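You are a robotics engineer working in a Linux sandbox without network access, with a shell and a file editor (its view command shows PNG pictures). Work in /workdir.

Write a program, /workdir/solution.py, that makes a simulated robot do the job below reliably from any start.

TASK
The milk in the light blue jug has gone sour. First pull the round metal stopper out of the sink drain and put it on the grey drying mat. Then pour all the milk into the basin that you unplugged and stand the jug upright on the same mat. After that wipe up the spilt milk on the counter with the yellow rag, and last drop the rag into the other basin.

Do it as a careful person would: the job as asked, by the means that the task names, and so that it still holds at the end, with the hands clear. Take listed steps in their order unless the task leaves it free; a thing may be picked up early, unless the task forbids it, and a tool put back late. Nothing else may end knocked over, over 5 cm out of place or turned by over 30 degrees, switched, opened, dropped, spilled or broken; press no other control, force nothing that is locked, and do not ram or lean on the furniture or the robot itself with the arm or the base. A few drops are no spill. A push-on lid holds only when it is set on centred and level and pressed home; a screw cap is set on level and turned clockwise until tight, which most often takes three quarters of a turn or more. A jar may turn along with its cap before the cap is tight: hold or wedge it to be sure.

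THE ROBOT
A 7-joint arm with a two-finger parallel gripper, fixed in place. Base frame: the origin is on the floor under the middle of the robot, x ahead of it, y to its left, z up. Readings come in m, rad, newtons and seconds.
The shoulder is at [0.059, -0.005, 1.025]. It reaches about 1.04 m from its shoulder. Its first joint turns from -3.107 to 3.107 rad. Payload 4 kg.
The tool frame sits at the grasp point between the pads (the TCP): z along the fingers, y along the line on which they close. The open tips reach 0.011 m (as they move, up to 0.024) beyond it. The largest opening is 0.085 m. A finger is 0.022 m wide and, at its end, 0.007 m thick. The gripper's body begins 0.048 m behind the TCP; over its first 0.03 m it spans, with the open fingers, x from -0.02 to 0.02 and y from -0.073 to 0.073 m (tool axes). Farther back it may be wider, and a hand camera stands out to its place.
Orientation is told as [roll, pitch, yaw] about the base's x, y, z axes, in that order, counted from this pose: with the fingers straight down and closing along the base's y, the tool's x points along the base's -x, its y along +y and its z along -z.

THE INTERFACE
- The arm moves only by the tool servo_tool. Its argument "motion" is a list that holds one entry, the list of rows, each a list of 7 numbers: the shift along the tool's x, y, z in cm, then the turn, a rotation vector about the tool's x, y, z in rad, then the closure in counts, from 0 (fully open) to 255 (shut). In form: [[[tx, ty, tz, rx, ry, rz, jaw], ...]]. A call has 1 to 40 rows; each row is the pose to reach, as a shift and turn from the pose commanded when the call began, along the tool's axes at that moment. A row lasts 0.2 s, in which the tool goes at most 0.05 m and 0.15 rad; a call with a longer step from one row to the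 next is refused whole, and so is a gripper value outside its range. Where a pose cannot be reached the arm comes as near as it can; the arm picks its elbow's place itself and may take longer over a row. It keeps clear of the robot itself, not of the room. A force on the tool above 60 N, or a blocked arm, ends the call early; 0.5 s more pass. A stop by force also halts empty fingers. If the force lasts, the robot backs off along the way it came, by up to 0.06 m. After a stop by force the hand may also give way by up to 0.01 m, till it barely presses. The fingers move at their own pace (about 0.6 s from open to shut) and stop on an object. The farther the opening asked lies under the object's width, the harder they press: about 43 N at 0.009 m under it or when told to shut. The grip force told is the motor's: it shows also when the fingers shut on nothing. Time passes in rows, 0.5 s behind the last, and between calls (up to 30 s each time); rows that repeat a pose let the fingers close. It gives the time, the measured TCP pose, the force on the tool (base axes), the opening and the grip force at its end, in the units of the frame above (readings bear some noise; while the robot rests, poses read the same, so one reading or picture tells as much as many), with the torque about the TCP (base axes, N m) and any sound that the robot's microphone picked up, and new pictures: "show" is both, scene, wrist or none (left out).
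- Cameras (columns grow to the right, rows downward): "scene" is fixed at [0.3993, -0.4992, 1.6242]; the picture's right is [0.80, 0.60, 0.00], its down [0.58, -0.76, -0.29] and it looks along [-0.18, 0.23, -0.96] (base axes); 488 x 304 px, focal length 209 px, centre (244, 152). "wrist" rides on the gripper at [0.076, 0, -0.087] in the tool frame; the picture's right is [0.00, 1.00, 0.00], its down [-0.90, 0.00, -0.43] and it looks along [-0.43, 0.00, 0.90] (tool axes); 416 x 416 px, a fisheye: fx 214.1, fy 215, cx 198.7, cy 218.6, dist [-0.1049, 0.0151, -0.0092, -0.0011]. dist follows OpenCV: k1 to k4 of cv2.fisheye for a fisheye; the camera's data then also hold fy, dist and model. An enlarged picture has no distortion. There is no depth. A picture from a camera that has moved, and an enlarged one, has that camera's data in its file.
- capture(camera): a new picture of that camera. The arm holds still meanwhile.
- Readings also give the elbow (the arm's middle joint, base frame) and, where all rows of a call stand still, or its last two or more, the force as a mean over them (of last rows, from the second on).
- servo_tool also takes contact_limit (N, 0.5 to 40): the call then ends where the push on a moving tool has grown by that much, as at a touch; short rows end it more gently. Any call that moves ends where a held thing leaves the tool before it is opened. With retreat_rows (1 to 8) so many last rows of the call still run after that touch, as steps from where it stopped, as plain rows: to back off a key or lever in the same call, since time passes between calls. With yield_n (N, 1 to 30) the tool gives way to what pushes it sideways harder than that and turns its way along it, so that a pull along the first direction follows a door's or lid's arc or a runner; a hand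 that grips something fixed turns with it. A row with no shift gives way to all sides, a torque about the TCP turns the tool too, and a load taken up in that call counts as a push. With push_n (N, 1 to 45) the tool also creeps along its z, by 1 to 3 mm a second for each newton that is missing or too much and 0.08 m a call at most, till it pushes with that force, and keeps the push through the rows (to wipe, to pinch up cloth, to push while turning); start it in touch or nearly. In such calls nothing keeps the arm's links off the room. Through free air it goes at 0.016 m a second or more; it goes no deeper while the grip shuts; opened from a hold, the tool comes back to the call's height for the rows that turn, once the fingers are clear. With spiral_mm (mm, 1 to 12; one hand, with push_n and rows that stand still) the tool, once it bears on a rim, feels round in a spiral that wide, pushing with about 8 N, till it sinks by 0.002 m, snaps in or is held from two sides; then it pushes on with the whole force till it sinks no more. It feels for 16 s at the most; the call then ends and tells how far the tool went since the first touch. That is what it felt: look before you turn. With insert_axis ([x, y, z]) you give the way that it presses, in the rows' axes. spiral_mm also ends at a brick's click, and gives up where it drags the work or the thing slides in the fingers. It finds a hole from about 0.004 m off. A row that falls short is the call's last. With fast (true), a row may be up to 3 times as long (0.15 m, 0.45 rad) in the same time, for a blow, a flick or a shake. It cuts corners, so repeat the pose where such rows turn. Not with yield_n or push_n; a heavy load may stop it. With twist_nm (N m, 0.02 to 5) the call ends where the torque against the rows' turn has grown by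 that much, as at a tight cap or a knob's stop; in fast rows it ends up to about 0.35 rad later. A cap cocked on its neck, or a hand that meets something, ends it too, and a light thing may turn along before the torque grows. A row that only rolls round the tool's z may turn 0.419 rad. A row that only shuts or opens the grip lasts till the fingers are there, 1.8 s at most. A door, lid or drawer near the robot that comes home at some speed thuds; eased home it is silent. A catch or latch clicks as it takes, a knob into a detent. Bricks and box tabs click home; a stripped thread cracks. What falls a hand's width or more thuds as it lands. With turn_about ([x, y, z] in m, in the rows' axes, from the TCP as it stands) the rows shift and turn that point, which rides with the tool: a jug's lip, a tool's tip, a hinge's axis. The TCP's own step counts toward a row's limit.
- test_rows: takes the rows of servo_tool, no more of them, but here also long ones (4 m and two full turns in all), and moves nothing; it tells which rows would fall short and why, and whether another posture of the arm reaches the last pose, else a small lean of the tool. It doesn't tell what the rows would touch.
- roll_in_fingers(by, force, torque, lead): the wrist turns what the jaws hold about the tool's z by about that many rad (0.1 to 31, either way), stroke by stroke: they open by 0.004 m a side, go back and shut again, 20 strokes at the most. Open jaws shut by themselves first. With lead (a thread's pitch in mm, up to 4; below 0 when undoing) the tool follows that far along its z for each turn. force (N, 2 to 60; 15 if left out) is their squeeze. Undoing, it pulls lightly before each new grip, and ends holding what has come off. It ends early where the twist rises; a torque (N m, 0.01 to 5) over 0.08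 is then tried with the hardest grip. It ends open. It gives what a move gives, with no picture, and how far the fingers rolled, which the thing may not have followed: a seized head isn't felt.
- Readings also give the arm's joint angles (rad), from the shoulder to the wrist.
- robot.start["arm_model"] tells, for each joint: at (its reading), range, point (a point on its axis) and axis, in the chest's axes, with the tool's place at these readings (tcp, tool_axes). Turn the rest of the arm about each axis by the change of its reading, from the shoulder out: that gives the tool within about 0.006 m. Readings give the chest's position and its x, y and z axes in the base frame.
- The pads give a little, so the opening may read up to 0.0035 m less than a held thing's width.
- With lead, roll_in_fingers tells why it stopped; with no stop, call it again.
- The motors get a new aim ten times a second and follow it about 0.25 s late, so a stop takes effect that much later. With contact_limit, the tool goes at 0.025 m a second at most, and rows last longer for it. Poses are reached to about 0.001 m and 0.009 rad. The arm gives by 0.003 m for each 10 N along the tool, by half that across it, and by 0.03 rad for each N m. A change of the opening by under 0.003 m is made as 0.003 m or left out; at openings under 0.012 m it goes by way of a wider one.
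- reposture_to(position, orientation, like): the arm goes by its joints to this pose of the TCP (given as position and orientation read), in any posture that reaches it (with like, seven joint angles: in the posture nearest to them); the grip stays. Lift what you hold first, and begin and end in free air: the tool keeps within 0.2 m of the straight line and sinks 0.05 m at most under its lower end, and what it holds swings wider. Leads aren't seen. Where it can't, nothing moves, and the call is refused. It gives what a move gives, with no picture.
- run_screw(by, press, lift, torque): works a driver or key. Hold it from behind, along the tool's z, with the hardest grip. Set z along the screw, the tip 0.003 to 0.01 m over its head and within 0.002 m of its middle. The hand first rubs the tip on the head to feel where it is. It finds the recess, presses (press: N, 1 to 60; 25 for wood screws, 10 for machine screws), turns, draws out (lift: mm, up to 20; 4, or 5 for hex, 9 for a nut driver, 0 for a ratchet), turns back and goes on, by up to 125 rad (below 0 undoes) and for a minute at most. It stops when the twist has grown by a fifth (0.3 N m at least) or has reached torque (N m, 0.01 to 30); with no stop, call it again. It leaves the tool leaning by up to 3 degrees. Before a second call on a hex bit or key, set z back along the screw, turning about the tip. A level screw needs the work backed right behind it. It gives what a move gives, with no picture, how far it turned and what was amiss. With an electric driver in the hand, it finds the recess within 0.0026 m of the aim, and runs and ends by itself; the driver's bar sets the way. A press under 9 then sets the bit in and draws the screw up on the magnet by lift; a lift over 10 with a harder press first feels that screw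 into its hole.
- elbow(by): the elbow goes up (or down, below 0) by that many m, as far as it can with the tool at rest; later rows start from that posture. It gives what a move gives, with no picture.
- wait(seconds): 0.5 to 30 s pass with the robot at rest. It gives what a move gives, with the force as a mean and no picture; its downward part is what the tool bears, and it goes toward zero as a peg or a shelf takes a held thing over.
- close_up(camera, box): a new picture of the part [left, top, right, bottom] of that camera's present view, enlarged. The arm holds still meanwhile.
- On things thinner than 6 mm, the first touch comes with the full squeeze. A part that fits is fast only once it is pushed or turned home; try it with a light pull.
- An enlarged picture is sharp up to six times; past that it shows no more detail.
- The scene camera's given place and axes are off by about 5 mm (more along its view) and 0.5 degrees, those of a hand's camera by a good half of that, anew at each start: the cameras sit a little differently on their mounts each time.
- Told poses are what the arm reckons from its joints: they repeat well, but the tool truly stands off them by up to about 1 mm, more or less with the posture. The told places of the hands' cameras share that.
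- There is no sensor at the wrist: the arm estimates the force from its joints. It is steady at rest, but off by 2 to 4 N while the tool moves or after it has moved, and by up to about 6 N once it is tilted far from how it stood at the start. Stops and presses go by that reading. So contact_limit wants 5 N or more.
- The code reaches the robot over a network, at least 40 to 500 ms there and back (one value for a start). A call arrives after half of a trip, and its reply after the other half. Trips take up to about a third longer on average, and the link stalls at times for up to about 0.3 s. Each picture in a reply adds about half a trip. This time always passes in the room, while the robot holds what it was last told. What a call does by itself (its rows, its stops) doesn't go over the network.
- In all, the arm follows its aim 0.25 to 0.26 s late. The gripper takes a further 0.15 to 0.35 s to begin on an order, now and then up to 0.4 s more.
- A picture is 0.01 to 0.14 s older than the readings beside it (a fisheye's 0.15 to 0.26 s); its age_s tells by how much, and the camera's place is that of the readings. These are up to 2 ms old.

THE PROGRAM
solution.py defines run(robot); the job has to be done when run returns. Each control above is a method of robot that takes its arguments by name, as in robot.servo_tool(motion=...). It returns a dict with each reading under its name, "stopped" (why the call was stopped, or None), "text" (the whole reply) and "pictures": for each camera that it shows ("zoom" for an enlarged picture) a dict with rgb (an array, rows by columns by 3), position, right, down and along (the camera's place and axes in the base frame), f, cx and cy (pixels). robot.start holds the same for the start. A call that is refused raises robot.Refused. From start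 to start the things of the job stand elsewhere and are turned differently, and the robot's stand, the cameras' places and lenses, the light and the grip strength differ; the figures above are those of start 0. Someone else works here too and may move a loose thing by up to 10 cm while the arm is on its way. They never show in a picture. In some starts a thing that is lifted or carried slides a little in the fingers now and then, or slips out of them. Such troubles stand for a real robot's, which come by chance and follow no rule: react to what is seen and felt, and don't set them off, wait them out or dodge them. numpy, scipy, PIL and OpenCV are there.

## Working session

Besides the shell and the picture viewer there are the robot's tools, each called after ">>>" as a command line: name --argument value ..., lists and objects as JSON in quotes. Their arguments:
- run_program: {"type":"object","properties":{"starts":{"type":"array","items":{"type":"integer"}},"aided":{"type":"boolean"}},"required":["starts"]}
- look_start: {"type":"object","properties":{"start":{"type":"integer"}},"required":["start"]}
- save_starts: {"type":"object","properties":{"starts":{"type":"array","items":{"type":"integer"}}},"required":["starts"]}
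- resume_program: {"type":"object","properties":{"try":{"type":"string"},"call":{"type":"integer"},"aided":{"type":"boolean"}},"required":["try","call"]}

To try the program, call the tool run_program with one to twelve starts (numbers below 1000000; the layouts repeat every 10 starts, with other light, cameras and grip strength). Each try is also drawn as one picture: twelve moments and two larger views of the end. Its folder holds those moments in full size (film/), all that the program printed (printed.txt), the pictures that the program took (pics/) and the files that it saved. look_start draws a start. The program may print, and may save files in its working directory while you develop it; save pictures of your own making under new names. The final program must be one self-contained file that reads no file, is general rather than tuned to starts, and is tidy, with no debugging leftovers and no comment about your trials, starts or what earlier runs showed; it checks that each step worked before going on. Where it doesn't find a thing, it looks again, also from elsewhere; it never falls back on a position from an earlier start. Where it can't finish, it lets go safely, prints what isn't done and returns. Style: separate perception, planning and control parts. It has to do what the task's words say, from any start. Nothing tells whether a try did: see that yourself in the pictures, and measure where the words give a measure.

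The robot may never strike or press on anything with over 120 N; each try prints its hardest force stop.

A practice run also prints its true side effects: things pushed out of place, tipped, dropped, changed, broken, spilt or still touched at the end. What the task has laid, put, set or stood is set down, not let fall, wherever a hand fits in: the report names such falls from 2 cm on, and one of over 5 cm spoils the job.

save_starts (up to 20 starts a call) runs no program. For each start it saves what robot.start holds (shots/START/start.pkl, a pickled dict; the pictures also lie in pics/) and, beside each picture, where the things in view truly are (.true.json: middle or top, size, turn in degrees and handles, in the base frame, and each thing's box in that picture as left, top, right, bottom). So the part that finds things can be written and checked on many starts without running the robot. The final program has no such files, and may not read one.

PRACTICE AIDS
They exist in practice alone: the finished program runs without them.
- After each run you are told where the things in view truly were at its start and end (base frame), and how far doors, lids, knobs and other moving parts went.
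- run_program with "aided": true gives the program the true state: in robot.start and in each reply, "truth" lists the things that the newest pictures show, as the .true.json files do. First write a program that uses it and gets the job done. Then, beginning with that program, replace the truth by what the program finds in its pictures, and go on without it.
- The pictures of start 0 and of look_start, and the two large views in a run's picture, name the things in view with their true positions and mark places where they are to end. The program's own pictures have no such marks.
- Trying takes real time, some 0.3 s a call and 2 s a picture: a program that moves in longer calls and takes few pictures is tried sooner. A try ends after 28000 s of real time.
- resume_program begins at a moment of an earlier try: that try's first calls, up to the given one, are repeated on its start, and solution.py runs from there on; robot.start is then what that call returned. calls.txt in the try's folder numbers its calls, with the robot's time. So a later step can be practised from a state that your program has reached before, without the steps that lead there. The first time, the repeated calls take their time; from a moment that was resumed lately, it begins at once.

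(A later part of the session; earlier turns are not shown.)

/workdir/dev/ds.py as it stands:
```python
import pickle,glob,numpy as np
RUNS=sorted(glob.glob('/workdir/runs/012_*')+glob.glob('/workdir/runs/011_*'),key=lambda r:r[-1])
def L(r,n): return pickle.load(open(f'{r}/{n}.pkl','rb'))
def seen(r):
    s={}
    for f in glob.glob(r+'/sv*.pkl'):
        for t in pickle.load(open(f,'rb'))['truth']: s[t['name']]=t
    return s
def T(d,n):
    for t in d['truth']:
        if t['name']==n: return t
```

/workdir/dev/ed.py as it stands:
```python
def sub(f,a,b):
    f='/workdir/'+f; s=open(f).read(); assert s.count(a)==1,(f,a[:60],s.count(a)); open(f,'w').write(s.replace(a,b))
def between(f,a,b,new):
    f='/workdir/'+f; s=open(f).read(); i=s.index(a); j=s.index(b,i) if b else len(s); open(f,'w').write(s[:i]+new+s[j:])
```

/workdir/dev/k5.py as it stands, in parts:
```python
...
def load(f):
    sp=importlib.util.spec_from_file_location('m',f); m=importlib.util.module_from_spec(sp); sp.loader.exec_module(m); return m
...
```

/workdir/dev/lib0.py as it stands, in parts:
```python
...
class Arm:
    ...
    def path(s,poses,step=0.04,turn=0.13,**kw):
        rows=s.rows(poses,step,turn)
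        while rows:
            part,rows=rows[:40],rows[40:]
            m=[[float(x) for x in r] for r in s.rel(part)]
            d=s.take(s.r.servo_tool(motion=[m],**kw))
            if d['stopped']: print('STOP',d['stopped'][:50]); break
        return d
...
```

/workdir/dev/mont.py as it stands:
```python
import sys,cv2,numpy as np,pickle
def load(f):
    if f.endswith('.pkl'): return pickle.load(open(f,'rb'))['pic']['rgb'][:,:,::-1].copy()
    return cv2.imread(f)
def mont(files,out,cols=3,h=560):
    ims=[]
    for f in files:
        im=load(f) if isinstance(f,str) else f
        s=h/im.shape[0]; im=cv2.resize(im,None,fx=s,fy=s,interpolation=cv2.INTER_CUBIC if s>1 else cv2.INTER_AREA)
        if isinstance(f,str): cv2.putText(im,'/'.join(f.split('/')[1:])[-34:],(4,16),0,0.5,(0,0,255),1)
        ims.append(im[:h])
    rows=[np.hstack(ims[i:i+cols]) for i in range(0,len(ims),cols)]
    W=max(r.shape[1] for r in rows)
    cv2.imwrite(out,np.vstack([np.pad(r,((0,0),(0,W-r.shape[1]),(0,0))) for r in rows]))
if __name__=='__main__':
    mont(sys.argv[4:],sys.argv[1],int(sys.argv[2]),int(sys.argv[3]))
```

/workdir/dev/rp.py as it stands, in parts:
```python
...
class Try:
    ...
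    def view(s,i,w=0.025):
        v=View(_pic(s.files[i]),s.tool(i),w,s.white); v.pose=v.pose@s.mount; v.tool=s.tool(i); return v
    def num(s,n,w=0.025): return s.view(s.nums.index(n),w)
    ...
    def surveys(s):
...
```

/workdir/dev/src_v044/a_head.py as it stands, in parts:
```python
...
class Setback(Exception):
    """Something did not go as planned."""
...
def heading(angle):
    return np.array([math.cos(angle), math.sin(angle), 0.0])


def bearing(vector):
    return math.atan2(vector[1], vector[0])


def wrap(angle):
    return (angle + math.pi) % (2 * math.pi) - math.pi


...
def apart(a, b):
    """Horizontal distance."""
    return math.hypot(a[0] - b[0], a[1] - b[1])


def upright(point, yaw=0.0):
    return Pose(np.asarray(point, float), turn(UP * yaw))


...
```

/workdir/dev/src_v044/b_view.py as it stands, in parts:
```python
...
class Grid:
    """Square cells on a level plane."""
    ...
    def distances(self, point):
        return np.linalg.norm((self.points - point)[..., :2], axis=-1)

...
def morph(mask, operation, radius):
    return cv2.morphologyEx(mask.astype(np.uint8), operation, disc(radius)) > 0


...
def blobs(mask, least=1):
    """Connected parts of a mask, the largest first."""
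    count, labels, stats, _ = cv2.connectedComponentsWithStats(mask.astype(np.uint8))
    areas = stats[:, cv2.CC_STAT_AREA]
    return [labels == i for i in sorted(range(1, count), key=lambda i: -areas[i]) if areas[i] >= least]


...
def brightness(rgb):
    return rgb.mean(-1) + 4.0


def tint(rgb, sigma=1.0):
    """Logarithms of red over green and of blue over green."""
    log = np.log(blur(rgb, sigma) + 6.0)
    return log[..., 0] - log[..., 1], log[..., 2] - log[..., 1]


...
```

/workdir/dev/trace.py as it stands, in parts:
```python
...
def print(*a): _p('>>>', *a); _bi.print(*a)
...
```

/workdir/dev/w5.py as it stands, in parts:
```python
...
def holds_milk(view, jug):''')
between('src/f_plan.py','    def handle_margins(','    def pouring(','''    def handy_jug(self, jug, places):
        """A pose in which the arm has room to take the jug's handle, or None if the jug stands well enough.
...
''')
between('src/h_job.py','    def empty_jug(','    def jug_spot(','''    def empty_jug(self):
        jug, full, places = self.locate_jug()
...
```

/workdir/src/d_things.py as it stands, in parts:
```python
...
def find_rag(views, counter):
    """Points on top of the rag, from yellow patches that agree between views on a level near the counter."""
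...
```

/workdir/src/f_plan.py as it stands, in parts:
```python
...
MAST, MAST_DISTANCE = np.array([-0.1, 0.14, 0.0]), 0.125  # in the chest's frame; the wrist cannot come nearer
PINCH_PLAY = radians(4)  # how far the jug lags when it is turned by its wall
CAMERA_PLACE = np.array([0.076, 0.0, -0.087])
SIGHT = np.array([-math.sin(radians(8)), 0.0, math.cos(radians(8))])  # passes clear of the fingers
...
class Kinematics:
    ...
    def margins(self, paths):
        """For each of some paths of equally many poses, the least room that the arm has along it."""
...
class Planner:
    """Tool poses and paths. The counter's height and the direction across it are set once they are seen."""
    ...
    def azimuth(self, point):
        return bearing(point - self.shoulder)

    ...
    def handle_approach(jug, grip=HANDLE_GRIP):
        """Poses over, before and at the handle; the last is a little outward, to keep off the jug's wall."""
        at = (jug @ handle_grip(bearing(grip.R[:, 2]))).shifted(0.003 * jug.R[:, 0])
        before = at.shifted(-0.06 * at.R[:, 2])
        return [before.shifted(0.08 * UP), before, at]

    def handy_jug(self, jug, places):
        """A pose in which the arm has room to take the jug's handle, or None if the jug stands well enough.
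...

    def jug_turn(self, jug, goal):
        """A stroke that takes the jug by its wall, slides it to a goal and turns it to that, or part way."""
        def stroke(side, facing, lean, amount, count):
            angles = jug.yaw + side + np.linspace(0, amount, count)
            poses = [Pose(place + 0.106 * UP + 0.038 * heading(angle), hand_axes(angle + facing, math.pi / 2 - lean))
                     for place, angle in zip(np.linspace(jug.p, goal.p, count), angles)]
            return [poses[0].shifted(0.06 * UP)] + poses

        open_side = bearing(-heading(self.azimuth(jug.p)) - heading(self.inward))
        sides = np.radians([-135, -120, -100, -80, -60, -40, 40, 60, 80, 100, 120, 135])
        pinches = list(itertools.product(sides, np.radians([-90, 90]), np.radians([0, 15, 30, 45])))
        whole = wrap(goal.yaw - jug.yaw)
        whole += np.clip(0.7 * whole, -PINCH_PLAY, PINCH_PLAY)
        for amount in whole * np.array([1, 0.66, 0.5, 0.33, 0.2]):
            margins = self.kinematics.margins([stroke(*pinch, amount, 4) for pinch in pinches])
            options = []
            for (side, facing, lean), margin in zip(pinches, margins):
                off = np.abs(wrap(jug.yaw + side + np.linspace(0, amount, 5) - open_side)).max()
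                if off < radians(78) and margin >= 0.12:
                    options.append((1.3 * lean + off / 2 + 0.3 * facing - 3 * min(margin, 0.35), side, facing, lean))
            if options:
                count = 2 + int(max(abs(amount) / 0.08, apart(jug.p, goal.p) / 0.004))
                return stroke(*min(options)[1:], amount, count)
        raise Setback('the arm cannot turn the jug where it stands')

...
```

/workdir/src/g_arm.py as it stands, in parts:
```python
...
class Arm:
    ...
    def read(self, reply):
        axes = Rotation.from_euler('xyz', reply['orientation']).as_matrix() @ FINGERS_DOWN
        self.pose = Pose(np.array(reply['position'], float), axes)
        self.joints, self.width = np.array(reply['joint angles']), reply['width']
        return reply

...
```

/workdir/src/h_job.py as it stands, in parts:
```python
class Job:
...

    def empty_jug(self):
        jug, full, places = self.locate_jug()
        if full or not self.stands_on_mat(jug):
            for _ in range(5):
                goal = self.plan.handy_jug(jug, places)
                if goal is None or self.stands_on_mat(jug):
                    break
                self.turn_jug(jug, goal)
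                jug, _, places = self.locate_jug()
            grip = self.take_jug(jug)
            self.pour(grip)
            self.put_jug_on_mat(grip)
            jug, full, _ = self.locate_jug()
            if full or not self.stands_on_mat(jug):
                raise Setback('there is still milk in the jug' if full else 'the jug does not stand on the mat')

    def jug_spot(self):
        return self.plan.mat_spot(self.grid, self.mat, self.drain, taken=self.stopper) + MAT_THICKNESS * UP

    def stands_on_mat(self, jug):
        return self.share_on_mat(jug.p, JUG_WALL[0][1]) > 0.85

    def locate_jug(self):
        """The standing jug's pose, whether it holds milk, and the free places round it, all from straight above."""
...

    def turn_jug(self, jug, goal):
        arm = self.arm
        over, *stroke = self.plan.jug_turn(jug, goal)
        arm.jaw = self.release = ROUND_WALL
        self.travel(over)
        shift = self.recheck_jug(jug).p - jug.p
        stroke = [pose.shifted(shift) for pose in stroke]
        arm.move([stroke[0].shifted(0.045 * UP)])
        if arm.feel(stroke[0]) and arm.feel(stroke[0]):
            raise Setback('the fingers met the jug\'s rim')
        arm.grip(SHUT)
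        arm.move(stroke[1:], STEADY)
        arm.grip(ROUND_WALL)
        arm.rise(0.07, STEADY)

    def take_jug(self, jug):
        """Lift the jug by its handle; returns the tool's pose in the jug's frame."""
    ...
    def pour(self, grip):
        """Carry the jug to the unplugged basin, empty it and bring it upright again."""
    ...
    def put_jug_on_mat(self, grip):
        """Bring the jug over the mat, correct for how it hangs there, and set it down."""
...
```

View /workdir/v/a.png

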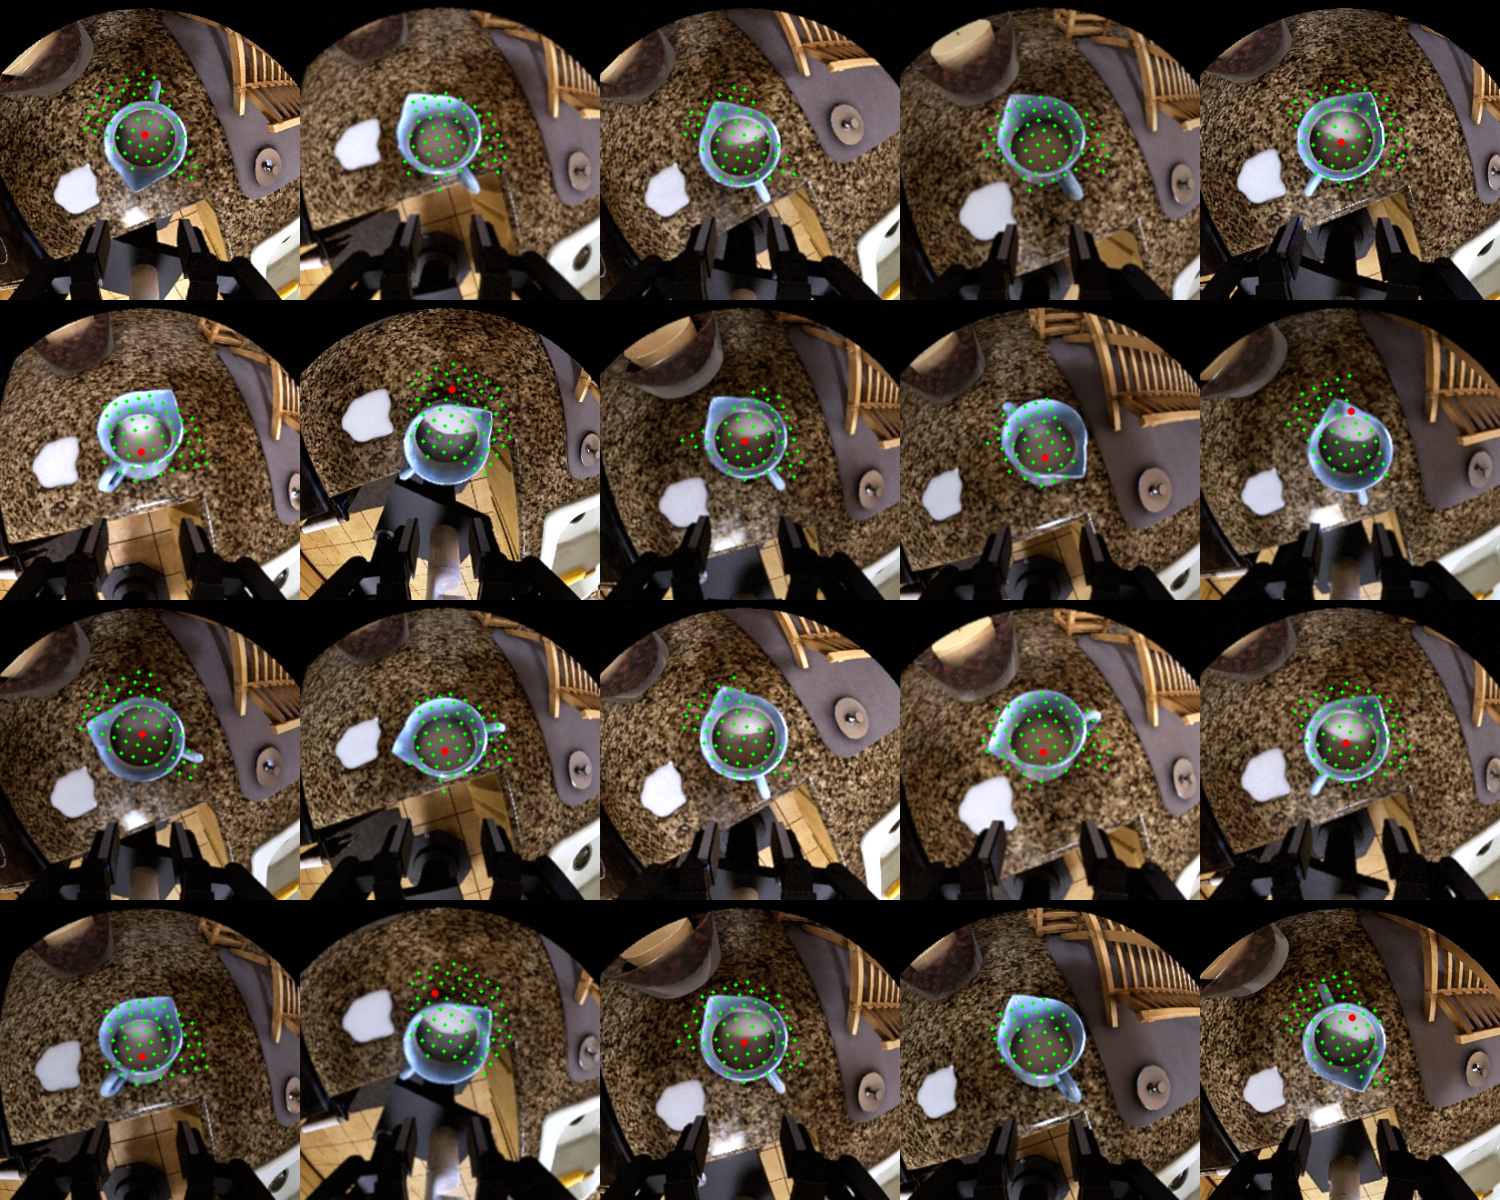

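```bash
cd /workdir/dev && cat > w7.py <<'E'
from rp import *
from multiprocessing import Pool
BASE={9:((0.215,0.411),0),6:((0.40,0.185),-45),0:((0.491,0.151),-45),7:((0.221,0.485),0),2:((0.542,0.116),-45)}
def f(a):
    n,dx,dy,yaw,lag=a
    st=pickle.load(open('/workdir/shots/%d/start.pkl'%n,'rb')); P=Planner(st); P.counter=0.915; P.inward=radians(BASE[n][1])
    p=np.array([*BASE[n][0],0.915]); az=P.azimuth(p); p=p+dx*heading(az)+dy*heading(az+math.pi/2)
    j=upright(p,radians(yaw)); k=0
    try:
        for k in range(5):
            G=Grid(j.p,0.2,0.004); pl=G.points[::5,::5][G.distances(j.p)[::5,::5]<0.09]
            g=P.handy_jug(j,pl)
            if g is None: break
            s=P.jug_turn(j,g)
            am=sum(wrap(bearing(b.R[:,1])-bearing(a_.R[:,1])) for a_,b in zip(s[1:],s[2:]))
            j=upright(g.p-0.004*heading(az),j.yaw+am-np.sign(am)*min(abs(am),radians(lag)))
        else: k=5
        return a,k,P.kinematics.margins([P.handle_approach(j)])[0],apart(j.p,p)
    except Setback as e: return a,-1,0,0
A=[(n,dx,dy,yaw,lag) for n in BASE for dx,dy in ((0,0),(-0.05,0),(-0.1,0),(-0.05,0.08),(-0.05,-0.08)) for yaw,lag in ((0,0),(60,10),(90,10),(150,-4),(-150,8),(-100,3),(-50,8))]
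with Pool(2) as p: res=p.map(f,A)
for i in range(0,len(res),7): print(res[i][0][:3],' '.join('%2d/%.2f/%2.0f'%(k,m,100*d) for _,k,m,d in res[i:i+7]))
E
time python w7.py
```

```text
(9, 0, 0)  1/0.16/ 2  5/0.07/ 2  5/0.07/ 2  5/0.09/ 2  1/0.16/ 2  1/0.21/ 2  1/0.11/ 2
(9, -0.05, 0)  1/0.18/ 8  5/0.14/ 8  5/0.14/ 8  5/0.11/ 8  1/0.18/ 8  1/0.24/ 8  1/0.17/ 8
(9, -0.1, 0)  2/0.13/13  5/0.12/13  5/0.13/13  5/0.09/13  2/0.17/13  2/0.23/13  2/0.23/13
(9, -0.05, 0.08)  2/0.14/13  2/0.19/13  5/0.13/13  5/0.15/13  2/0.22/13  2/0.26/13  2/0.25/13
(9, -0.05, -0.08)  1/0.20/ 6  3/0.24/ 7  5/0.16/ 6  5/0.13/ 6  1/0.20/ 6  1/0.22/ 6  1/0.22/ 6
(6, 0, 0)  1/0.21/ 5  2/0.18/ 5  2/0.18/ 5  1/0.22/ 5  1/0.21/ 5  1/0.23/ 5  1/0.23/ 5
(6, -0.05, 0)  2/0.22/10  2/0.20/10  2/0.20/10  1/0.19/ 9  1/0.20/ 9  1/0.20/ 9  1/0.20/ 9
(6, -0.1, 0)  2/0.22/14  3/0.19/14  2/0.20/14  2/0.21/14  2/0.22/14  2/0.22/14  2/0.22/14
(6, -0.05, 0.08)  1/0.18/ 9  5/0.19/11  5/0.19/11  1/0.19/ 9  1/0.18/ 9  1/0.20/ 9  1/0.19/ 9
(6, -0.05, -0.08)  2/0.19/ 7  5/0.19/ 8  5/0.19/ 8  1/0.22/ 8  1/0.23/ 8  1/0.23/ 8  1/0.23/ 8
(0, 0, 0)  1/0.25/ 0  2/0.22/ 1  2/0.22/ 1  1/0.26/ 0  0/0.18/ 0  1/0.28/ 0  1/0.28/ 0
(0, -0.05, 0)  1/0.18/ 2  4/0.22/ 3  4/0.22/ 3  1/0.21/ 2  1/0.18/ 2  1/0.22/ 2  1/0.22/ 2
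(0, -0.1, 0)  2/0.24/ 7  2/0.22/ 7  2/0.22/ 7  1/0.20/ 6  2/0.24/ 7  1/0.21/ 6  1/0.21/ 6
(0, -0.05, 0.08)  1/0.21/ 2  4/0.20/ 3  4/0.20/ 3  1/0.22/ 2  1/0.21/ 2  1/0.23/ 2  1/0.23/ 2
(0, -0.05, -0.08)  2/0.20/ 1  4/0.19/ 1  4/0.19/ 1  1/0.21/ 0  0/0.22/ 0  1/0.23/ 0  1/0.22/ 0
(7, 0, 0)  1/0.24/ 0  5/0.15/ 2  5/0.15/ 2  3/0.17/ 1  1/0.24/ 0  1/0.24/ 0  1/0.15/ 0
(7, -0.05, 0)  1/0.16/ 2  5/0.02/ 4  5/0.02/ 4  5/0.10/ 4  1/0.16/ 2  1/0.19/ 2  1/0.09/ 2
(7, -0.1, 0)  2/0.23/ 7  5/0.13/ 7  5/0.13/ 7  5/0.10/ 7  2/0.21/ 7  2/0.23/ 7  2/0.14/ 7
(7, -0.05, 0.08)  1/0.19/ 6  5/0.02/ 5  5/0.02/ 5  5/0.14/ 5  1/0.19/ 6  1/0.21/ 6  1/0.12/ 6
(7, -0.05, -0.08)  1/0.19/ 0  5/0.20/ 1  5/0.15/ 1  5/0.12/ 1  1/0.19/ 0  1/0.24/ 0  1/0.24/ 0
(2, 0, 0)  1/0.29/ 0  2/0.26/ 1  2/0.26/ 1  1/0.35/ 0  0/0.30/ 0  1/0.34/ 0  1/0.36/ 0
(2, -0.05, 0)  1/0.27/ 0  2/0.24/ 1  2/0.24/ 1  1/0.23/ 0  0/0.27/ 0  1/0.27/ 0  1/0.26/ 0
(2, -0.1, 0)  2/0.20/ 3  5/0.17/ 2  5/0.17/ 2  1/0.20/ 2  1/0.21/ 2  1/0.22/ 2  1/0.21/ 2
(2, -0.05, 0.08)  1/0.24/ 0  2/0.21/ 1  2/0.21/ 1  1/0.25/ 0  1/0.24/ 0  1/0.27/ 0  1/0.26/ 0
(2, -0.05, -0.08)  2/0.30/ 1  2/0.27/ 1  2/0.27/ 1  1/0.24/ 0  0/0.28/ 0  1/0.30/ 0  1/0.29/ 0
real	3m13.760s
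user	6m5.406s
sys	0m0.237s
```

```bash
cd /workdir/dev && cat > w8.py <<'E'
from rp import *
import pv
from multiprocessing import Pool
new=pv.yellow_mask
def old(view):
    red, blue = tint(view.rgb)
    yellow = (blue < -0.55) & (red < -0.3 * blue) & (red > -0.05) & (brightness(view.rgb) > 45) & (view.usable > 0)
    patches = blobs(morph(morph(yellow, cv2.MORPH_CLOSE, 1), cv2.MORPH_OPEN, 2), 120)
    return sum((patch for patch in patches if np.median(blue[patch]) < -0.68), np.zeros(view.shape, np.float32))
def f(r):
    t=Try(r); n=len(t.files); out=''
    first=t.first(); end=[t.view(i,0.05) for i in (n-2,n-1)]
    s=t.surveys()[0] if r!='045_start724481' else t.surveys()[0]
    close=[t.view(i,0.085) for i in (s[-1]+3,s[-1]+4)]
    if r=='045_start724481': end=[t.num(237,0.085),t.num(241,0.085)]
    for name,vs in (('survey',first),('close',close),('end',end)):
        res=[]
        for m in (old,new):
            pv.yellow_mask=m; res.append(find_rag(vs,t.counter))
        a,b=res
        out+=' | %s %s->%s'%(name,*[None if x is None else round(len(x)*0.64) for x in res])
        if a is not None and b is not None: out+=' d %s'%((b.mean(0)-a.mean(0))*1000).round(0)
    extra=[]
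    for v in first:
        m=new(v)>0; o=morph(old(v)>0,cv2.MORPH_DILATE,8)
        extra.append(int((m&~o).sum()))
    return r,out+' | extra px %d'%sum(extra)
R=[os.path.basename(r) for p in ('024','025','044','045') for r in sorted(glob.glob('/workdir/runs/%s_*'%p))]
R=[r for r in R if 'All steps' in open('/workdir/runs/%s/printed.txt'%r).read()]
with Pool(2) as p:
    for r,o in p.imap(f,R): print('%-16s'%r,o,flush=True)
E
time python w8.py
```

```text
024_start60       | survey 95->101 d [ 2.  0. -0.] | close 86->86 d [0. 0. 0.] | end 68->77 d [ -0.  -2. -10.] | extra px 0
024_start61       | survey 90->104 d [  0.   2. -10.] | close 92->92 d [0. 0. 0.] | end 66->70 d [-0. -2. 10.] | extra px 0
024_start62       | survey 92->93 d [-1.  3. 10.] | close 86->90 d [ 2. -0. -0.] | end 76->79 d [-1.  2.  0.] | extra px 205
024_start63       | survey 93->99 d [1. 2. 0.] | close 92->93 d [ 1.  0. -0.] | end 74->77 d [-2.  2. 10.] | extra px 0
024_start64       | survey 89->100 d [ -0.   1. -10.] | close 87->90 d [ 2. -1. -0.] | end 55->66 d [-1. -0. -0.] | extra px 0
024_start65       | survey 87->90 d [0. 1. 0.] | close 82->84 d [-1.  1.  0.] | end 60->63 d [ 2. -1.  0.] | extra px 0
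024_start66       | survey 89->92 d [ 1. -0.  0.] | close 86->87 d [ 1. -1.  0.] | end 65->67 d [0. 1. 0.] | extra px 0
024_start67       | survey 83->90 d [  1.   0. -10.] | close 81->79 d [ 1.  0. 10.] | end 76->81 d [ 0.  2. -0.] | extra px 0
024_start68       | survey 89->108 d [  1.   1. -10.] | close 92->94 d [ 1.  0. -0.] | end 39->63 d [ 13.  -3. -10.] | extra px 0
024_start69       | survey 79->88 d [  4.   1. -10.] | close 63->64 d [ 2. -0.  0.] | end 81->86 d [-3. -0.  0.] | extra px 0
025_start155533   | survey 88->90 d [0. 1. 0.] | close 83->88 d [-1.  2.  0.] | end 68->78 d [  2.   1. -10.] | extra px 0
025_start271834   | survey 92->100 d [ -1.   2. -10.] | close 84->86 d [ 2. -1.  0.] | end 52->61 d [ 1.  1. -0.] | extra px 163
025_start333905   | survey 84->88 d [0. 1. 0.] | close 87->91 d [ 2.  1. -0.] | end 80->84 d [ 1. -1.  0.] | extra px 0
025_start420646   | survey 90->90 d [0. 0. 0.] | close 85->85 d [0. 0. 0.] | end 92->94 d [-0.  1.  0.] | extra px 0
025_start48271    | survey 93->102 d [ -2.   1. -10.] | close 84->87 d [ 1.  1. -0.] | end 45->56 d [ 9. -3. -0.] | extra px 0
025_start518977   | survey 80->86 d [  3.   1. -10.] | close 84->91 d [0. 2. 0.] | end 65->79 d [ 3.  4. -0.] | extra px 0
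025_start687128   | survey 107->111 d [ 1.  1. -0.] | close 93->95 d [2. 0. 0.] | end 56->70 d [-4. -0. -0.] | extra px 0
025_start7310     | survey 84->88 d [0. 2. 0.] | close 84->84 d [0. 0. 0.] | end 64->72 d [  0.   1. -10.] | extra px 0
025_start90212    | survey 91->96 d [2. 1. 0.] | close 83->88 d [1. 1. 0.] | end 58->70 d [ 5. -2. -0.] | extra px 201
025_start940359   | survey 83->83 d [0. 0. 0.] | close 87->90 d [ 1.  1. -0.] | end 54->56 d [-0.  0.  0.] | extra px 0
044_start104730   | survey 86->97 d [ -1.  -4. -10.] | close 84->85 d [ 1. -1.  0.] | end 63->71 d [  0.  -2. -10.] | extra px 161
044_start215841   | survey 92->95 d [2. 0. 0.] | close 83->84 d [1. 0. 0.] | end 24->49 d [ 18.  -3. -10.] | extra px 121
044_start326952   | survey 93->94 d [ 0. -0. -0.] | close 84->86 d [1. 0. 0.] | end 95->100 d [-0.  1. -0.] | extra px 206
044_start437063   | survey 88->89 d [1. 0. 0.] | close 87->87 d [0. 0. 0.] | end 77->80 d [-1.  1.  0.] | extra px 0
044_start548174   | survey 91->97 d [ -1.   0. -10.] | close 87->89 d [ 1. -0.  0.] | end 59->69 d [ 1. -1.  0.] | extra px 163
044_start659285   | survey 84->90 d [-1.  2.  0.] | close 88->91 d [1. 1. 0.] | end 55->67 d [ -1.  -1. -10.] | extra px 0
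044_start760396   | survey 85->86 d [-0.  1.  0.] | close 83->85 d [ 1. -1.  0.] | end 58->62 d [ 3.  1. -0.] | extra px 0
044_start871407   | survey 84->94 d [  3.   1. -10.] | close 86->92 d [ 1.  2. -0.] | end 74->83 d [2. 3. 0.] | extra px 0
044_start93629    | survey 79->79 d [1. 0. 0.] | close 90->92 d [1. 0. 0.] | end 63->65 d [-1. -0.  0.] | extra px 0
044_start982518   | survey 97->97 d [0. 0. 0.] | close 77->81 d [ -1.  -0. -10.] | end 50->72 d [  4.  -1. -20.] | extra px 0
045_start157714   | survey 87->99 d [  1.   0. -10.] | close 77->86 d [  3.  -1. -10.] | end 63->65 d [ 2.  2. 10.] | extra px 122
045_start268825   | survey 84->90 d [1. 2. 0.] | close 89->93 d [3. 1. 0.] | end 53->57 d [-1.  1.  0.] | extra px 0
045_start379936   | survey 88->88 d [0. 0. 0.] | close 84->84 d [0. 0. 0.] | end 56->59 d [ 1.  1. -0.] | extra px 0
045_start480047   | survey 86->93 d [  4.  -1. -10.] | close 81->81 d [0. 0. 0.] | end 79->87 d [  5.  -2. -10.] | extra px 0
045_start591158   | survey 100->100 d [0. 0. 0.] | close 88->92 d [2. 1. 0.] | end 45->60 d [  2.  -4. -10.] | extra px 0
045_start613370   | survey 83->98 d [ -1.  -0. -10.] | close 84->85 d [ 1. -0.  0.] | end 65->67 d [ 1. -0.  0.] | extra px 0
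045_start724481   | survey 95->111 d [  0.   1. -10.] | close 88->92 d [ 2.  1. -0.] | end None->43 | extra px 0
045_start835592   | survey 94->99 d [ 2.  0. -0.] | close 84->87 d [ 1. -0. -0.] | end 73->88 d [  4.  -1. -10.] | extra px 201
045_start946603   | survey 88->88 d [-1.  0.  0.] | close 87->94 d [4. 1. 0.] | end 67->79 d [ 5.  1. -0.] | extra px 0
real	2m34.675s
user	4m52.187s
sys	0m3.236s
```

```bash
cd /workdir/dev && cat > w9.py <<'E'
from ed import *
sub('src/f_plan.py','''PINCH_PLAY = radians(4)  # how far the jug lags when it is turned by its wall
''','')
sub('src/f_plan.py','''    def jug_turn(self, jug, goal):
        """A stroke that takes the jug by its wall, slides it to a goal and turns it to that, or part way."""
''','''    def jug_turn(self, jug, goal, lag):
        """The angle and poses of a stroke that takes the jug by its wall to a goal, turning it all or part of the way.

        The stroke overshoots by the angle that the jug is expected to lag.
        """
''')
sub('src/f_plan.py','''np.clip(0.7 * whole, -PINCH_PLAY, PINCH_PLAY)''','''np.clip(whole, -lag, lag)''')
sub('src/f_plan.py','''return stroke(*min(options)[1:], amount, count)''','''return amount, stroke(*min(options)[1:], amount, count)''')
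between('src/h_job.py','    def empty_jug(','    def jug_spot(','''    def empty_jug(self):
        jug, full, places = self.locate_jug()
        if full or not self.stands_on_mat(jug):
            grip = self.take_jug(self.make_jug_handy(jug, places))
            self.pour(grip)
            self.put_jug_on_mat(grip)
            jug, full, _ = self.locate_jug()
            if full or not self.stands_on_mat(jug):
                raise Setback('there is still milk in the jug' if full else 'the jug does not stand on the mat')

''')
sub('src/h_job.py','''    def turn_jug(self, jug, goal):
        arm = self.arm
        over, *stroke = self.plan.jug_turn(jug, goal)
''','''    def make_jug_handy(self, jug, places):
        """Turn the jug until its handle can be taken; each stroke makes up for how far the one before lagged."""
        lag = radians(2)
        for _ in range(5):
            goal = self.plan.handy_jug(jug, places)
            if goal is None or self.stands_on_mat(jug):
                break
            amount, (over, *stroke) = self.plan.jug_turn(jug, goal, lag)
            expected = jug.yaw + amount
            self.turn_jug(jug, over, stroke)
            jug, _, places = self.locate_jug()
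            lag = np.clip(np.sign(amount) * wrap(expected - jug.yaw), 0, radians(9))
        return jug

    def turn_jug(self, jug, over, stroke):
        arm = self.arm
''')
sub('dev/w7.py','''    j=upright(p,radians(yaw)); k=0''','''    j=upright(p,radians(yaw)); k=0; L_=radians(2)''')
sub('dev/w7.py','''            s=P.jug_turn(j,g)
            am=sum(wrap(bearing(b.R[:,1])-bearing(a_.R[:,1])) for a_,b in zip(s[1:],s[2:]))
''','''            am,s=P.jug_turn(j,g,L_); L_=np.clip(min(abs(am),radians(lag)),0,radians(9))
''')
E
python w9.py && time python w7.py; cd ..; dev/build.sh; python dev/lint.py; dev/build.sh trace
```

```text
(9, 0, 0)  1/0.20/ 2  2/0.18/ 2  2/0.18/ 2  2/0.08/ 2  2/0.20/ 2  1/0.22/ 2  2/0.15/ 2
(9, -0.05, 0)  1/0.21/ 8  2/0.23/ 8  2/0.23/ 8  2/0.15/ 8  2/0.21/ 8  1/0.23/ 8  2/0.22/ 8
(9, -0.1, 0)  2/0.23/13  2/0.23/13  2/0.22/13  2/0.13/13  2/0.23/13  2/0.23/13  2/0.22/13
(9, -0.05, 0.08)  2/0.26/13  2/0.13/13  2/0.23/13  2/0.14/13  2/0.26/13  2/0.26/13  2/0.19/13
(9, -0.05, -0.08)  1/0.22/ 6  2/0.21/ 6  2/0.21/ 6  2/0.21/ 6  2/0.21/ 6  1/0.22/ 6  2/0.21/ 6
(6, 0, 0)  1/0.23/ 5  2/0.22/ 5  2/0.22/ 5  1/0.22/ 5  1/0.18/ 5  1/0.23/ 5  1/0.22/ 5
(6, -0.05, 0)  2/0.23/10  2/0.24/10  2/0.24/10  1/0.19/ 9  1/0.19/ 9  1/0.20/ 9  1/0.19/ 9
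(6, -0.1, 0)  2/0.22/14  3/0.22/14  2/0.22/14  2/0.22/14  2/0.22/14  2/0.22/14  2/0.22/14
(6, -0.05, 0.08)  1/0.20/ 9  2/0.23/10  2/0.23/10  1/0.19/ 9  2/0.20/10  1/0.19/ 9  1/0.19/ 9
(6, -0.05, -0.08)  2/0.23/ 7  2/0.23/ 7  2/0.23/ 7  1/0.23/ 8  1/0.23/ 8  1/0.23/ 8  1/0.23/ 8
(0, 0, 0)  1/0.28/ 0  2/0.28/ 1  2/0.28/ 1  1/0.27/ 0  0/0.18/ 0  1/0.28/ 0  1/0.27/ 0
(0, -0.05, 0)  1/0.20/ 2  2/0.21/ 1  2/0.21/ 1  1/0.22/ 2  1/0.18/ 2  1/0.22/ 2  1/0.22/ 2
(0, -0.1, 0)  2/0.24/ 7  2/0.24/ 7  2/0.24/ 7  1/0.20/ 6  2/0.24/ 7  1/0.21/ 6  1/0.20/ 6
(0, -0.05, 0.08)  1/0.23/ 2  2/0.22/ 2  2/0.22/ 2  1/0.22/ 2  1/0.18/ 2  1/0.23/ 2  1/0.22/ 2
(0, -0.05, -0.08)  2/0.22/ 1  2/0.22/ 1  2/0.22/ 1  1/0.21/ 0  0/0.22/ 0  1/0.22/ 0  1/0.21/ 0
(7, 0, 0)  1/0.27/ 0  2/0.19/ 1  2/0.22/ 1  2/0.13/ 1  1/0.21/ 0  1/0.29/ 0  2/0.19/ 1
(7, -0.05, 0)  1/0.20/ 2  3/0.15/ 4  3/0.15/ 4  3/0.17/ 4  2/0.19/ 2  1/0.21/ 2  3/0.14/ 4
(7, -0.1, 0)  1/0.20/ 5  2/0.23/ 7  2/0.23/ 7  2/0.14/ 7  2/0.18/ 7  1/0.21/ 5  2/0.23/ 7
(7, -0.05, 0.08)  1/0.23/ 6  2/0.15/ 6  2/0.19/ 6  2/0.09/ 6  2/0.23/ 6  1/0.24/ 6  2/0.15/ 6
(7, -0.05, -0.08)  1/0.23/ 0  2/0.23/ 1  2/0.23/ 1  2/0.21/ 1  2/0.23/ 1  1/0.24/ 0  2/0.23/ 1
(2, 0, 0)  1/0.32/ 0  2/0.33/ 1  2/0.33/ 1  1/0.36/ 0  0/0.30/ 0  1/0.37/ 0  1/0.36/ 0
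(2, -0.05, 0)  1/0.27/ 0  2/0.26/ 1  2/0.26/ 1  1/0.26/ 0  0/0.27/ 0  1/0.27/ 0  1/0.26/ 0
(2, -0.1, 0)  2/0.25/ 3  2/0.23/ 3  2/0.23/ 3  1/0.20/ 2  1/0.21/ 2  1/0.21/ 2  1/0.20/ 2
(2, -0.05, 0.08)  1/0.27/ 0  2/0.26/ 1  2/0.26/ 1  1/0.26/ 0  1/0.21/ 0  1/0.27/ 0  1/0.26/ 0
(2, -0.05, -0.08)  2/0.29/ 1  2/0.30/ 1  2/0.30/ 1  1/0.28/ 0  0/0.28/ 0  1/0.30/ 0  1/0.28/ 0
1600 solution.py
long [] trailing []
once ['run']
undefined set()
files []
1684 solution.py
real	2m31.724s
user	4m43.951s
sys	0m0.237s
```

>>> run_program --starts '[802269,379936,724481,59]' --aided true

```text
start 802269: the program ran to its end; ended at 402 s after 207 calls; force stops 0; side effects: none; picture: runs/047_start802269/film.png
truly, at the start (base frame, m): sink stopper middle [0.567, -0.13, 0.742], turned 0.0 degrees; drying mat middle [0.555, 0.436, 0.917], turned -1.0 degrees; milk jug middle [0.215, 0.422, 0.975], turned 90.0 degrees; washing-up sink middle [0.567, -0.13, 0.811], turned 0.0 degrees; yellow rag middle [0.474, -0.326, 0.915], its own corners [[0.393, -0.354, 0.884], [0.548, -0.356, 0.881], [0.554, -0.297, 0.896], [0.398, -0.294, 0.894]], 47% lying open; disposer sink middle [0.567, -0.525, 0.824], turned 0.0 degrees; bamboo dish rack middle [0.568, 0.508, 1.046], turned -1.0 degrees; tall candle middle [0.757, 0.299, 1.021], turned -30.0 degrees; smoked tumbler middle [0.715, 0.54, 1.125], turned 3.0 degrees
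truly, at the end (base frame, m): sink stopper middle [0.463, 0.274, 0.935], turned 36.0 degrees; drying mat middle [0.555, 0.436, 0.917], turned -1.0 degrees; milk jug middle [0.609, 0.267, 0.979], turned -105.0 degrees; washing-up sink middle [0.567, -0.13, 0.811], turned 0.0 degrees; yellow rag middle [0.478, -0.454, 0.761], its own corners [[0.481, -0.506, 0.748], [0.509, -0.396, 0.749], [0.449, -0.405, 0.748], [0.436, -0.466, 0.748]], 45% lying open; disposer sink middle [0.567, -0.525, 0.824], turned 0.0 degrees; loofah scrubber middle [0.59, -0.324, 0.938]; faucet lever middle [0.783, -0.325, 1.063], turned to -0.0 degrees (shut 0.0, open 28.0)
truly, parts that move: range front right burner dial turns from 0 (shut) to 240 (open) degrees: 0 at the start, 0 to 0 on the way, 0 at the end; faucet lever turns from 0 (shut) to 28 (open) degrees: -0 at the start, -0 to -0 on the way, -0 at the end; faucet spout turns from -45 (shut) to 45 (open) degrees: 33 at the start, 33 to 33 on the way, 33 at the end; faucet mixer turns from -40 (shut) to 40 (open) degrees: 30 at the start, 30 to 30 on the way, 30 at the end; first sink cabinet door turns from 0 (shut) to 90 (open) degrees: 0 at the start, 0 to 0 on the way, 0 at the end; disposer plate turns from 0 (shut) to 360 (open) degrees: 0 at the start, 0 to 0 on the way, 0 at the end; narrow drawer slides from 0 (shut) to 420 (open) mm: 0 at the start, 0 to 0 on the way, 0 at the end; hand soap pump slides from 0 (shut) to 13 (open) mm: -0 at the start, -0 to -0 on the way, -0 at the end
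All steps are done.

start 379936: the program ran to its end; ended at 427 s after 210 calls; force stops 0; side effects: none; picture: runs/047_start379936/film.png
truly, at the start (base frame, m): sink stopper middle [0.38, -0.422, 0.742], turned -45.0 degrees; drying mat middle [0.762, -0.104, 0.917], turned -46.0 degrees; milk jug middle [0.405, 0.192, 0.975], turned 47.0 degrees; washing-up sink middle [0.38, -0.422, 0.811], turned -45.0 degrees; yellow rag middle [0.176, -0.495, 0.915], its own corners [[0.098, -0.457, 0.884], [0.207, -0.569, 0.881], [0.253, -0.531, 0.896], [0.145, -0.419, 0.894]], 47% lying open; disposer sink middle [0.101, -0.701, 0.824], turned -45.0 degrees; loofah scrubber middle [0.259, -0.576, 0.938]
truly, at the end (base frame, m): sink stopper middle [0.534, -0.098, 0.935], turned -19.0 degrees; drying mat middle [0.762, -0.104, 0.917], turned -46.0 degrees; milk jug middle [0.619, -0.203, 0.979], turned -149.0 degrees; washing-up sink middle [0.38, -0.422, 0.811], turned -45.0 degrees; yellow rag middle [0.098, -0.588, 0.76], its own corners [[0.08, -0.624, 0.747], [0.172, -0.571, 0.748], [0.113, -0.548, 0.748], [0.066, -0.569, 0.749]], 43% lying open; disposer sink middle [0.101, -0.701, 0.824], turned -45.0 degrees; loofah scrubber middle [0.259, -0.576, 0.938]; faucet lever middle [0.395, -0.712, 1.063], turned to -0.0 degrees (shut 0.0, open 28.0)
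truly, parts that move: faucet lever turns from 0 (shut) to 28 (open) degrees: -0 at the start, -0 to -0 on the way, -0 at the end; faucet spout turns from -45 (shut) to 45 (open) degrees: 33 at the start, 33 to 33 on the way, 33 at the end; faucet mixer turns from -40 (shut) to 40 (open) degrees: 30 at the start, 30 to 30 on the way, 30 at the end; range front right burner dial turns from 0 (shut) to 240 (open) degrees: 0 at the start, 0 to 0 on the way, 0 at the end; disposer plate turns from 0 (shut) to 360 (open) degrees: 0 at the start, 0 to 0 on the way, 0 at the end; narrow drawer slides from 0 (shut) to 420 (open) mm: 0 at the start, 0 to 0 on the way, 0 at the end
All steps are done.

start 724481: the program ran to its end; ended at 366 s after 192 calls; force stops 0; side effects: none; picture: runs/047_start724481/film.png
truly, at the start (base frame, m): sink stopper middle [0.617, 0.12, 0.742], turned 0.0 degrees; drying mat middle [0.646, 0.615, 0.917], turned -1.0 degrees; milk jug middle [0.239, 0.554, 0.975], turned 0.0 degrees; washing-up sink middle [0.617, 0.12, 0.811], turned 0.0 degrees; yellow rag middle [0.524, -0.076, 0.915], its own corners [[0.443, -0.104, 0.884], [0.598, -0.106, 0.881], [0.604, -0.047, 0.896], [0.448, -0.044, 0.894]], 47% lying open; disposer sink middle [0.617, -0.275, 0.824], turned 0.0 degrees; loofah scrubber middle [0.64, -0.074, 0.938]
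truly, at the end (base frame, m): sink stopper middle [0.48, 0.461, 0.935], turned 7.0 degrees; drying mat middle [0.646, 0.615, 0.917], turned -1.0 degrees; milk jug middle [0.624, 0.441, 0.979], turned -92.0 degrees; washing-up sink middle [0.617, 0.12, 0.811], turned 0.0 degrees; yellow rag middle [0.536, -0.189, 0.759], its own corners [[0.555, -0.228, 0.747], [0.567, -0.134, 0.748], [0.487, -0.156, 0.748], [0.507, -0.22, 0.75]], 42% lying open; disposer sink middle [0.617, -0.275, 0.824], turned 0.0 degrees; loofah scrubber middle [0.64, -0.074, 0.938]; faucet lever middle [0.833, -0.075, 1.063], turned to -0.0 degrees (shut 0.0, open 28.0); faucet spout middle [0.824, -0.085, 1.008], turned to 33.0 degrees (shut -45.0, open 45.0)
truly, parts that move: faucet lever turns from 0 (shut) to 28 (open) degrees: -0 at the start, -0 to -0 on the way, -0 at the end; faucet spout turns from -45 (shut) to 45 (open) degrees: 33 at the start, 33 to 33 on the way, 33 at the end; faucet mixer turns from -40 (shut) to 40 (open) degrees: 30 at the start, 30 to 30 on the way, 30 at the end; first sink cabinet door turns from 0 (shut) to 90 (open) degrees: 0 at the start, 0 to 0 on the way, 0 at the end; narrow drawer slides from 0 (shut) to 420 (open) mm: 0 at the start, 0 to 0 on the way, 0 at the end; disposer plate turns from 0 (shut) to 360 (open) degrees: 0 at the start, 0 to 0 on the way, 0 at the end
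All steps are done.

start 59: the program ran to its end; ended at 447 s after 208 calls; force stops 0; side effects: none; picture: runs/047_start59/film.png
truly, at the start (base frame, m): sink stopper middle [0.567, -0.13, 0.742], turned 0.0 degrees; drying mat middle [0.555, 0.436, 0.917], turned -1.0 degrees; milk jug middle [0.215, 0.422, 0.975], turned 90.0 degrees; washing-up sink middle [0.567, -0.13, 0.811], turned 0.0 degrees; yellow rag middle [0.474, -0.326, 0.915], its own corners [[0.393, -0.354, 0.884], [0.548, -0.356, 0.881], [0.554, -0.297, 0.896], [0.398, -0.294, 0.894]], 47% lying open; disposer sink middle [0.567, -0.525, 0.824], turned 0.0 degrees
truly, at the end (base frame, m): sink stopper middle [0.448, 0.276, 0.935], turned 35.0 degrees; drying mat middle [0.555, 0.436, 0.917], turned -1.0 degrees; milk jug middle [0.591, 0.266, 0.979], turned -106.0 degrees; washing-up sink middle [0.567, -0.13, 0.811], turned 0.0 degrees; yellow rag middle [0.483, -0.444, 0.759], its own corners [[0.537, -0.464, 0.751], [0.51, -0.384, 0.75], [0.46, -0.405, 0.748], [0.433, -0.471, 0.748]], 45% lying open; disposer sink middle [0.567, -0.525, 0.824], turned 0.0 degrees; loofah scrubber middle [0.59, -0.324, 0.938]; faucet lever middle [0.783, -0.325, 1.063], turned to -0.0 degrees (shut 0.0, open 28.0)
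truly, parts that move: range front right burner dial turns from 0 (shut) to 240 (open) degrees: 0 at the start, 0 to 0 on the way, 0 at the end; faucet lever turns from 0 (shut) to 28 (open) degrees: -0 at the start, -0 to -0 on the way, -0 at the end; faucet spout turns from -45 (shut) to 45 (open) degrees: 33 at the start, 33 to 33 on the way, 33 at the end; faucet mixer turns from -40 (shut) to 40 (open) degrees: 30 at the start, 30 to 30 on the way, 30 at the end; first sink cabinet door turns from 0 (shut) to 90 (open) degrees: 0 at the start, 0 to 0 on the way, 0 at the end; disposer plate turns from 0 (shut) to 360 (open) degrees: 0 at the start, 0 to 0 on the way, 0 at the end; narrow drawer slides from 0 (shut) to 420 (open) mm: 0 at the start, 0 to 0 on the way, 0 at the end; hand soap pump slides from 0 (shut) to 13 (open) mm: -0 at the start, -0 to -0 on the way, -0 at the end
All steps are done.
```

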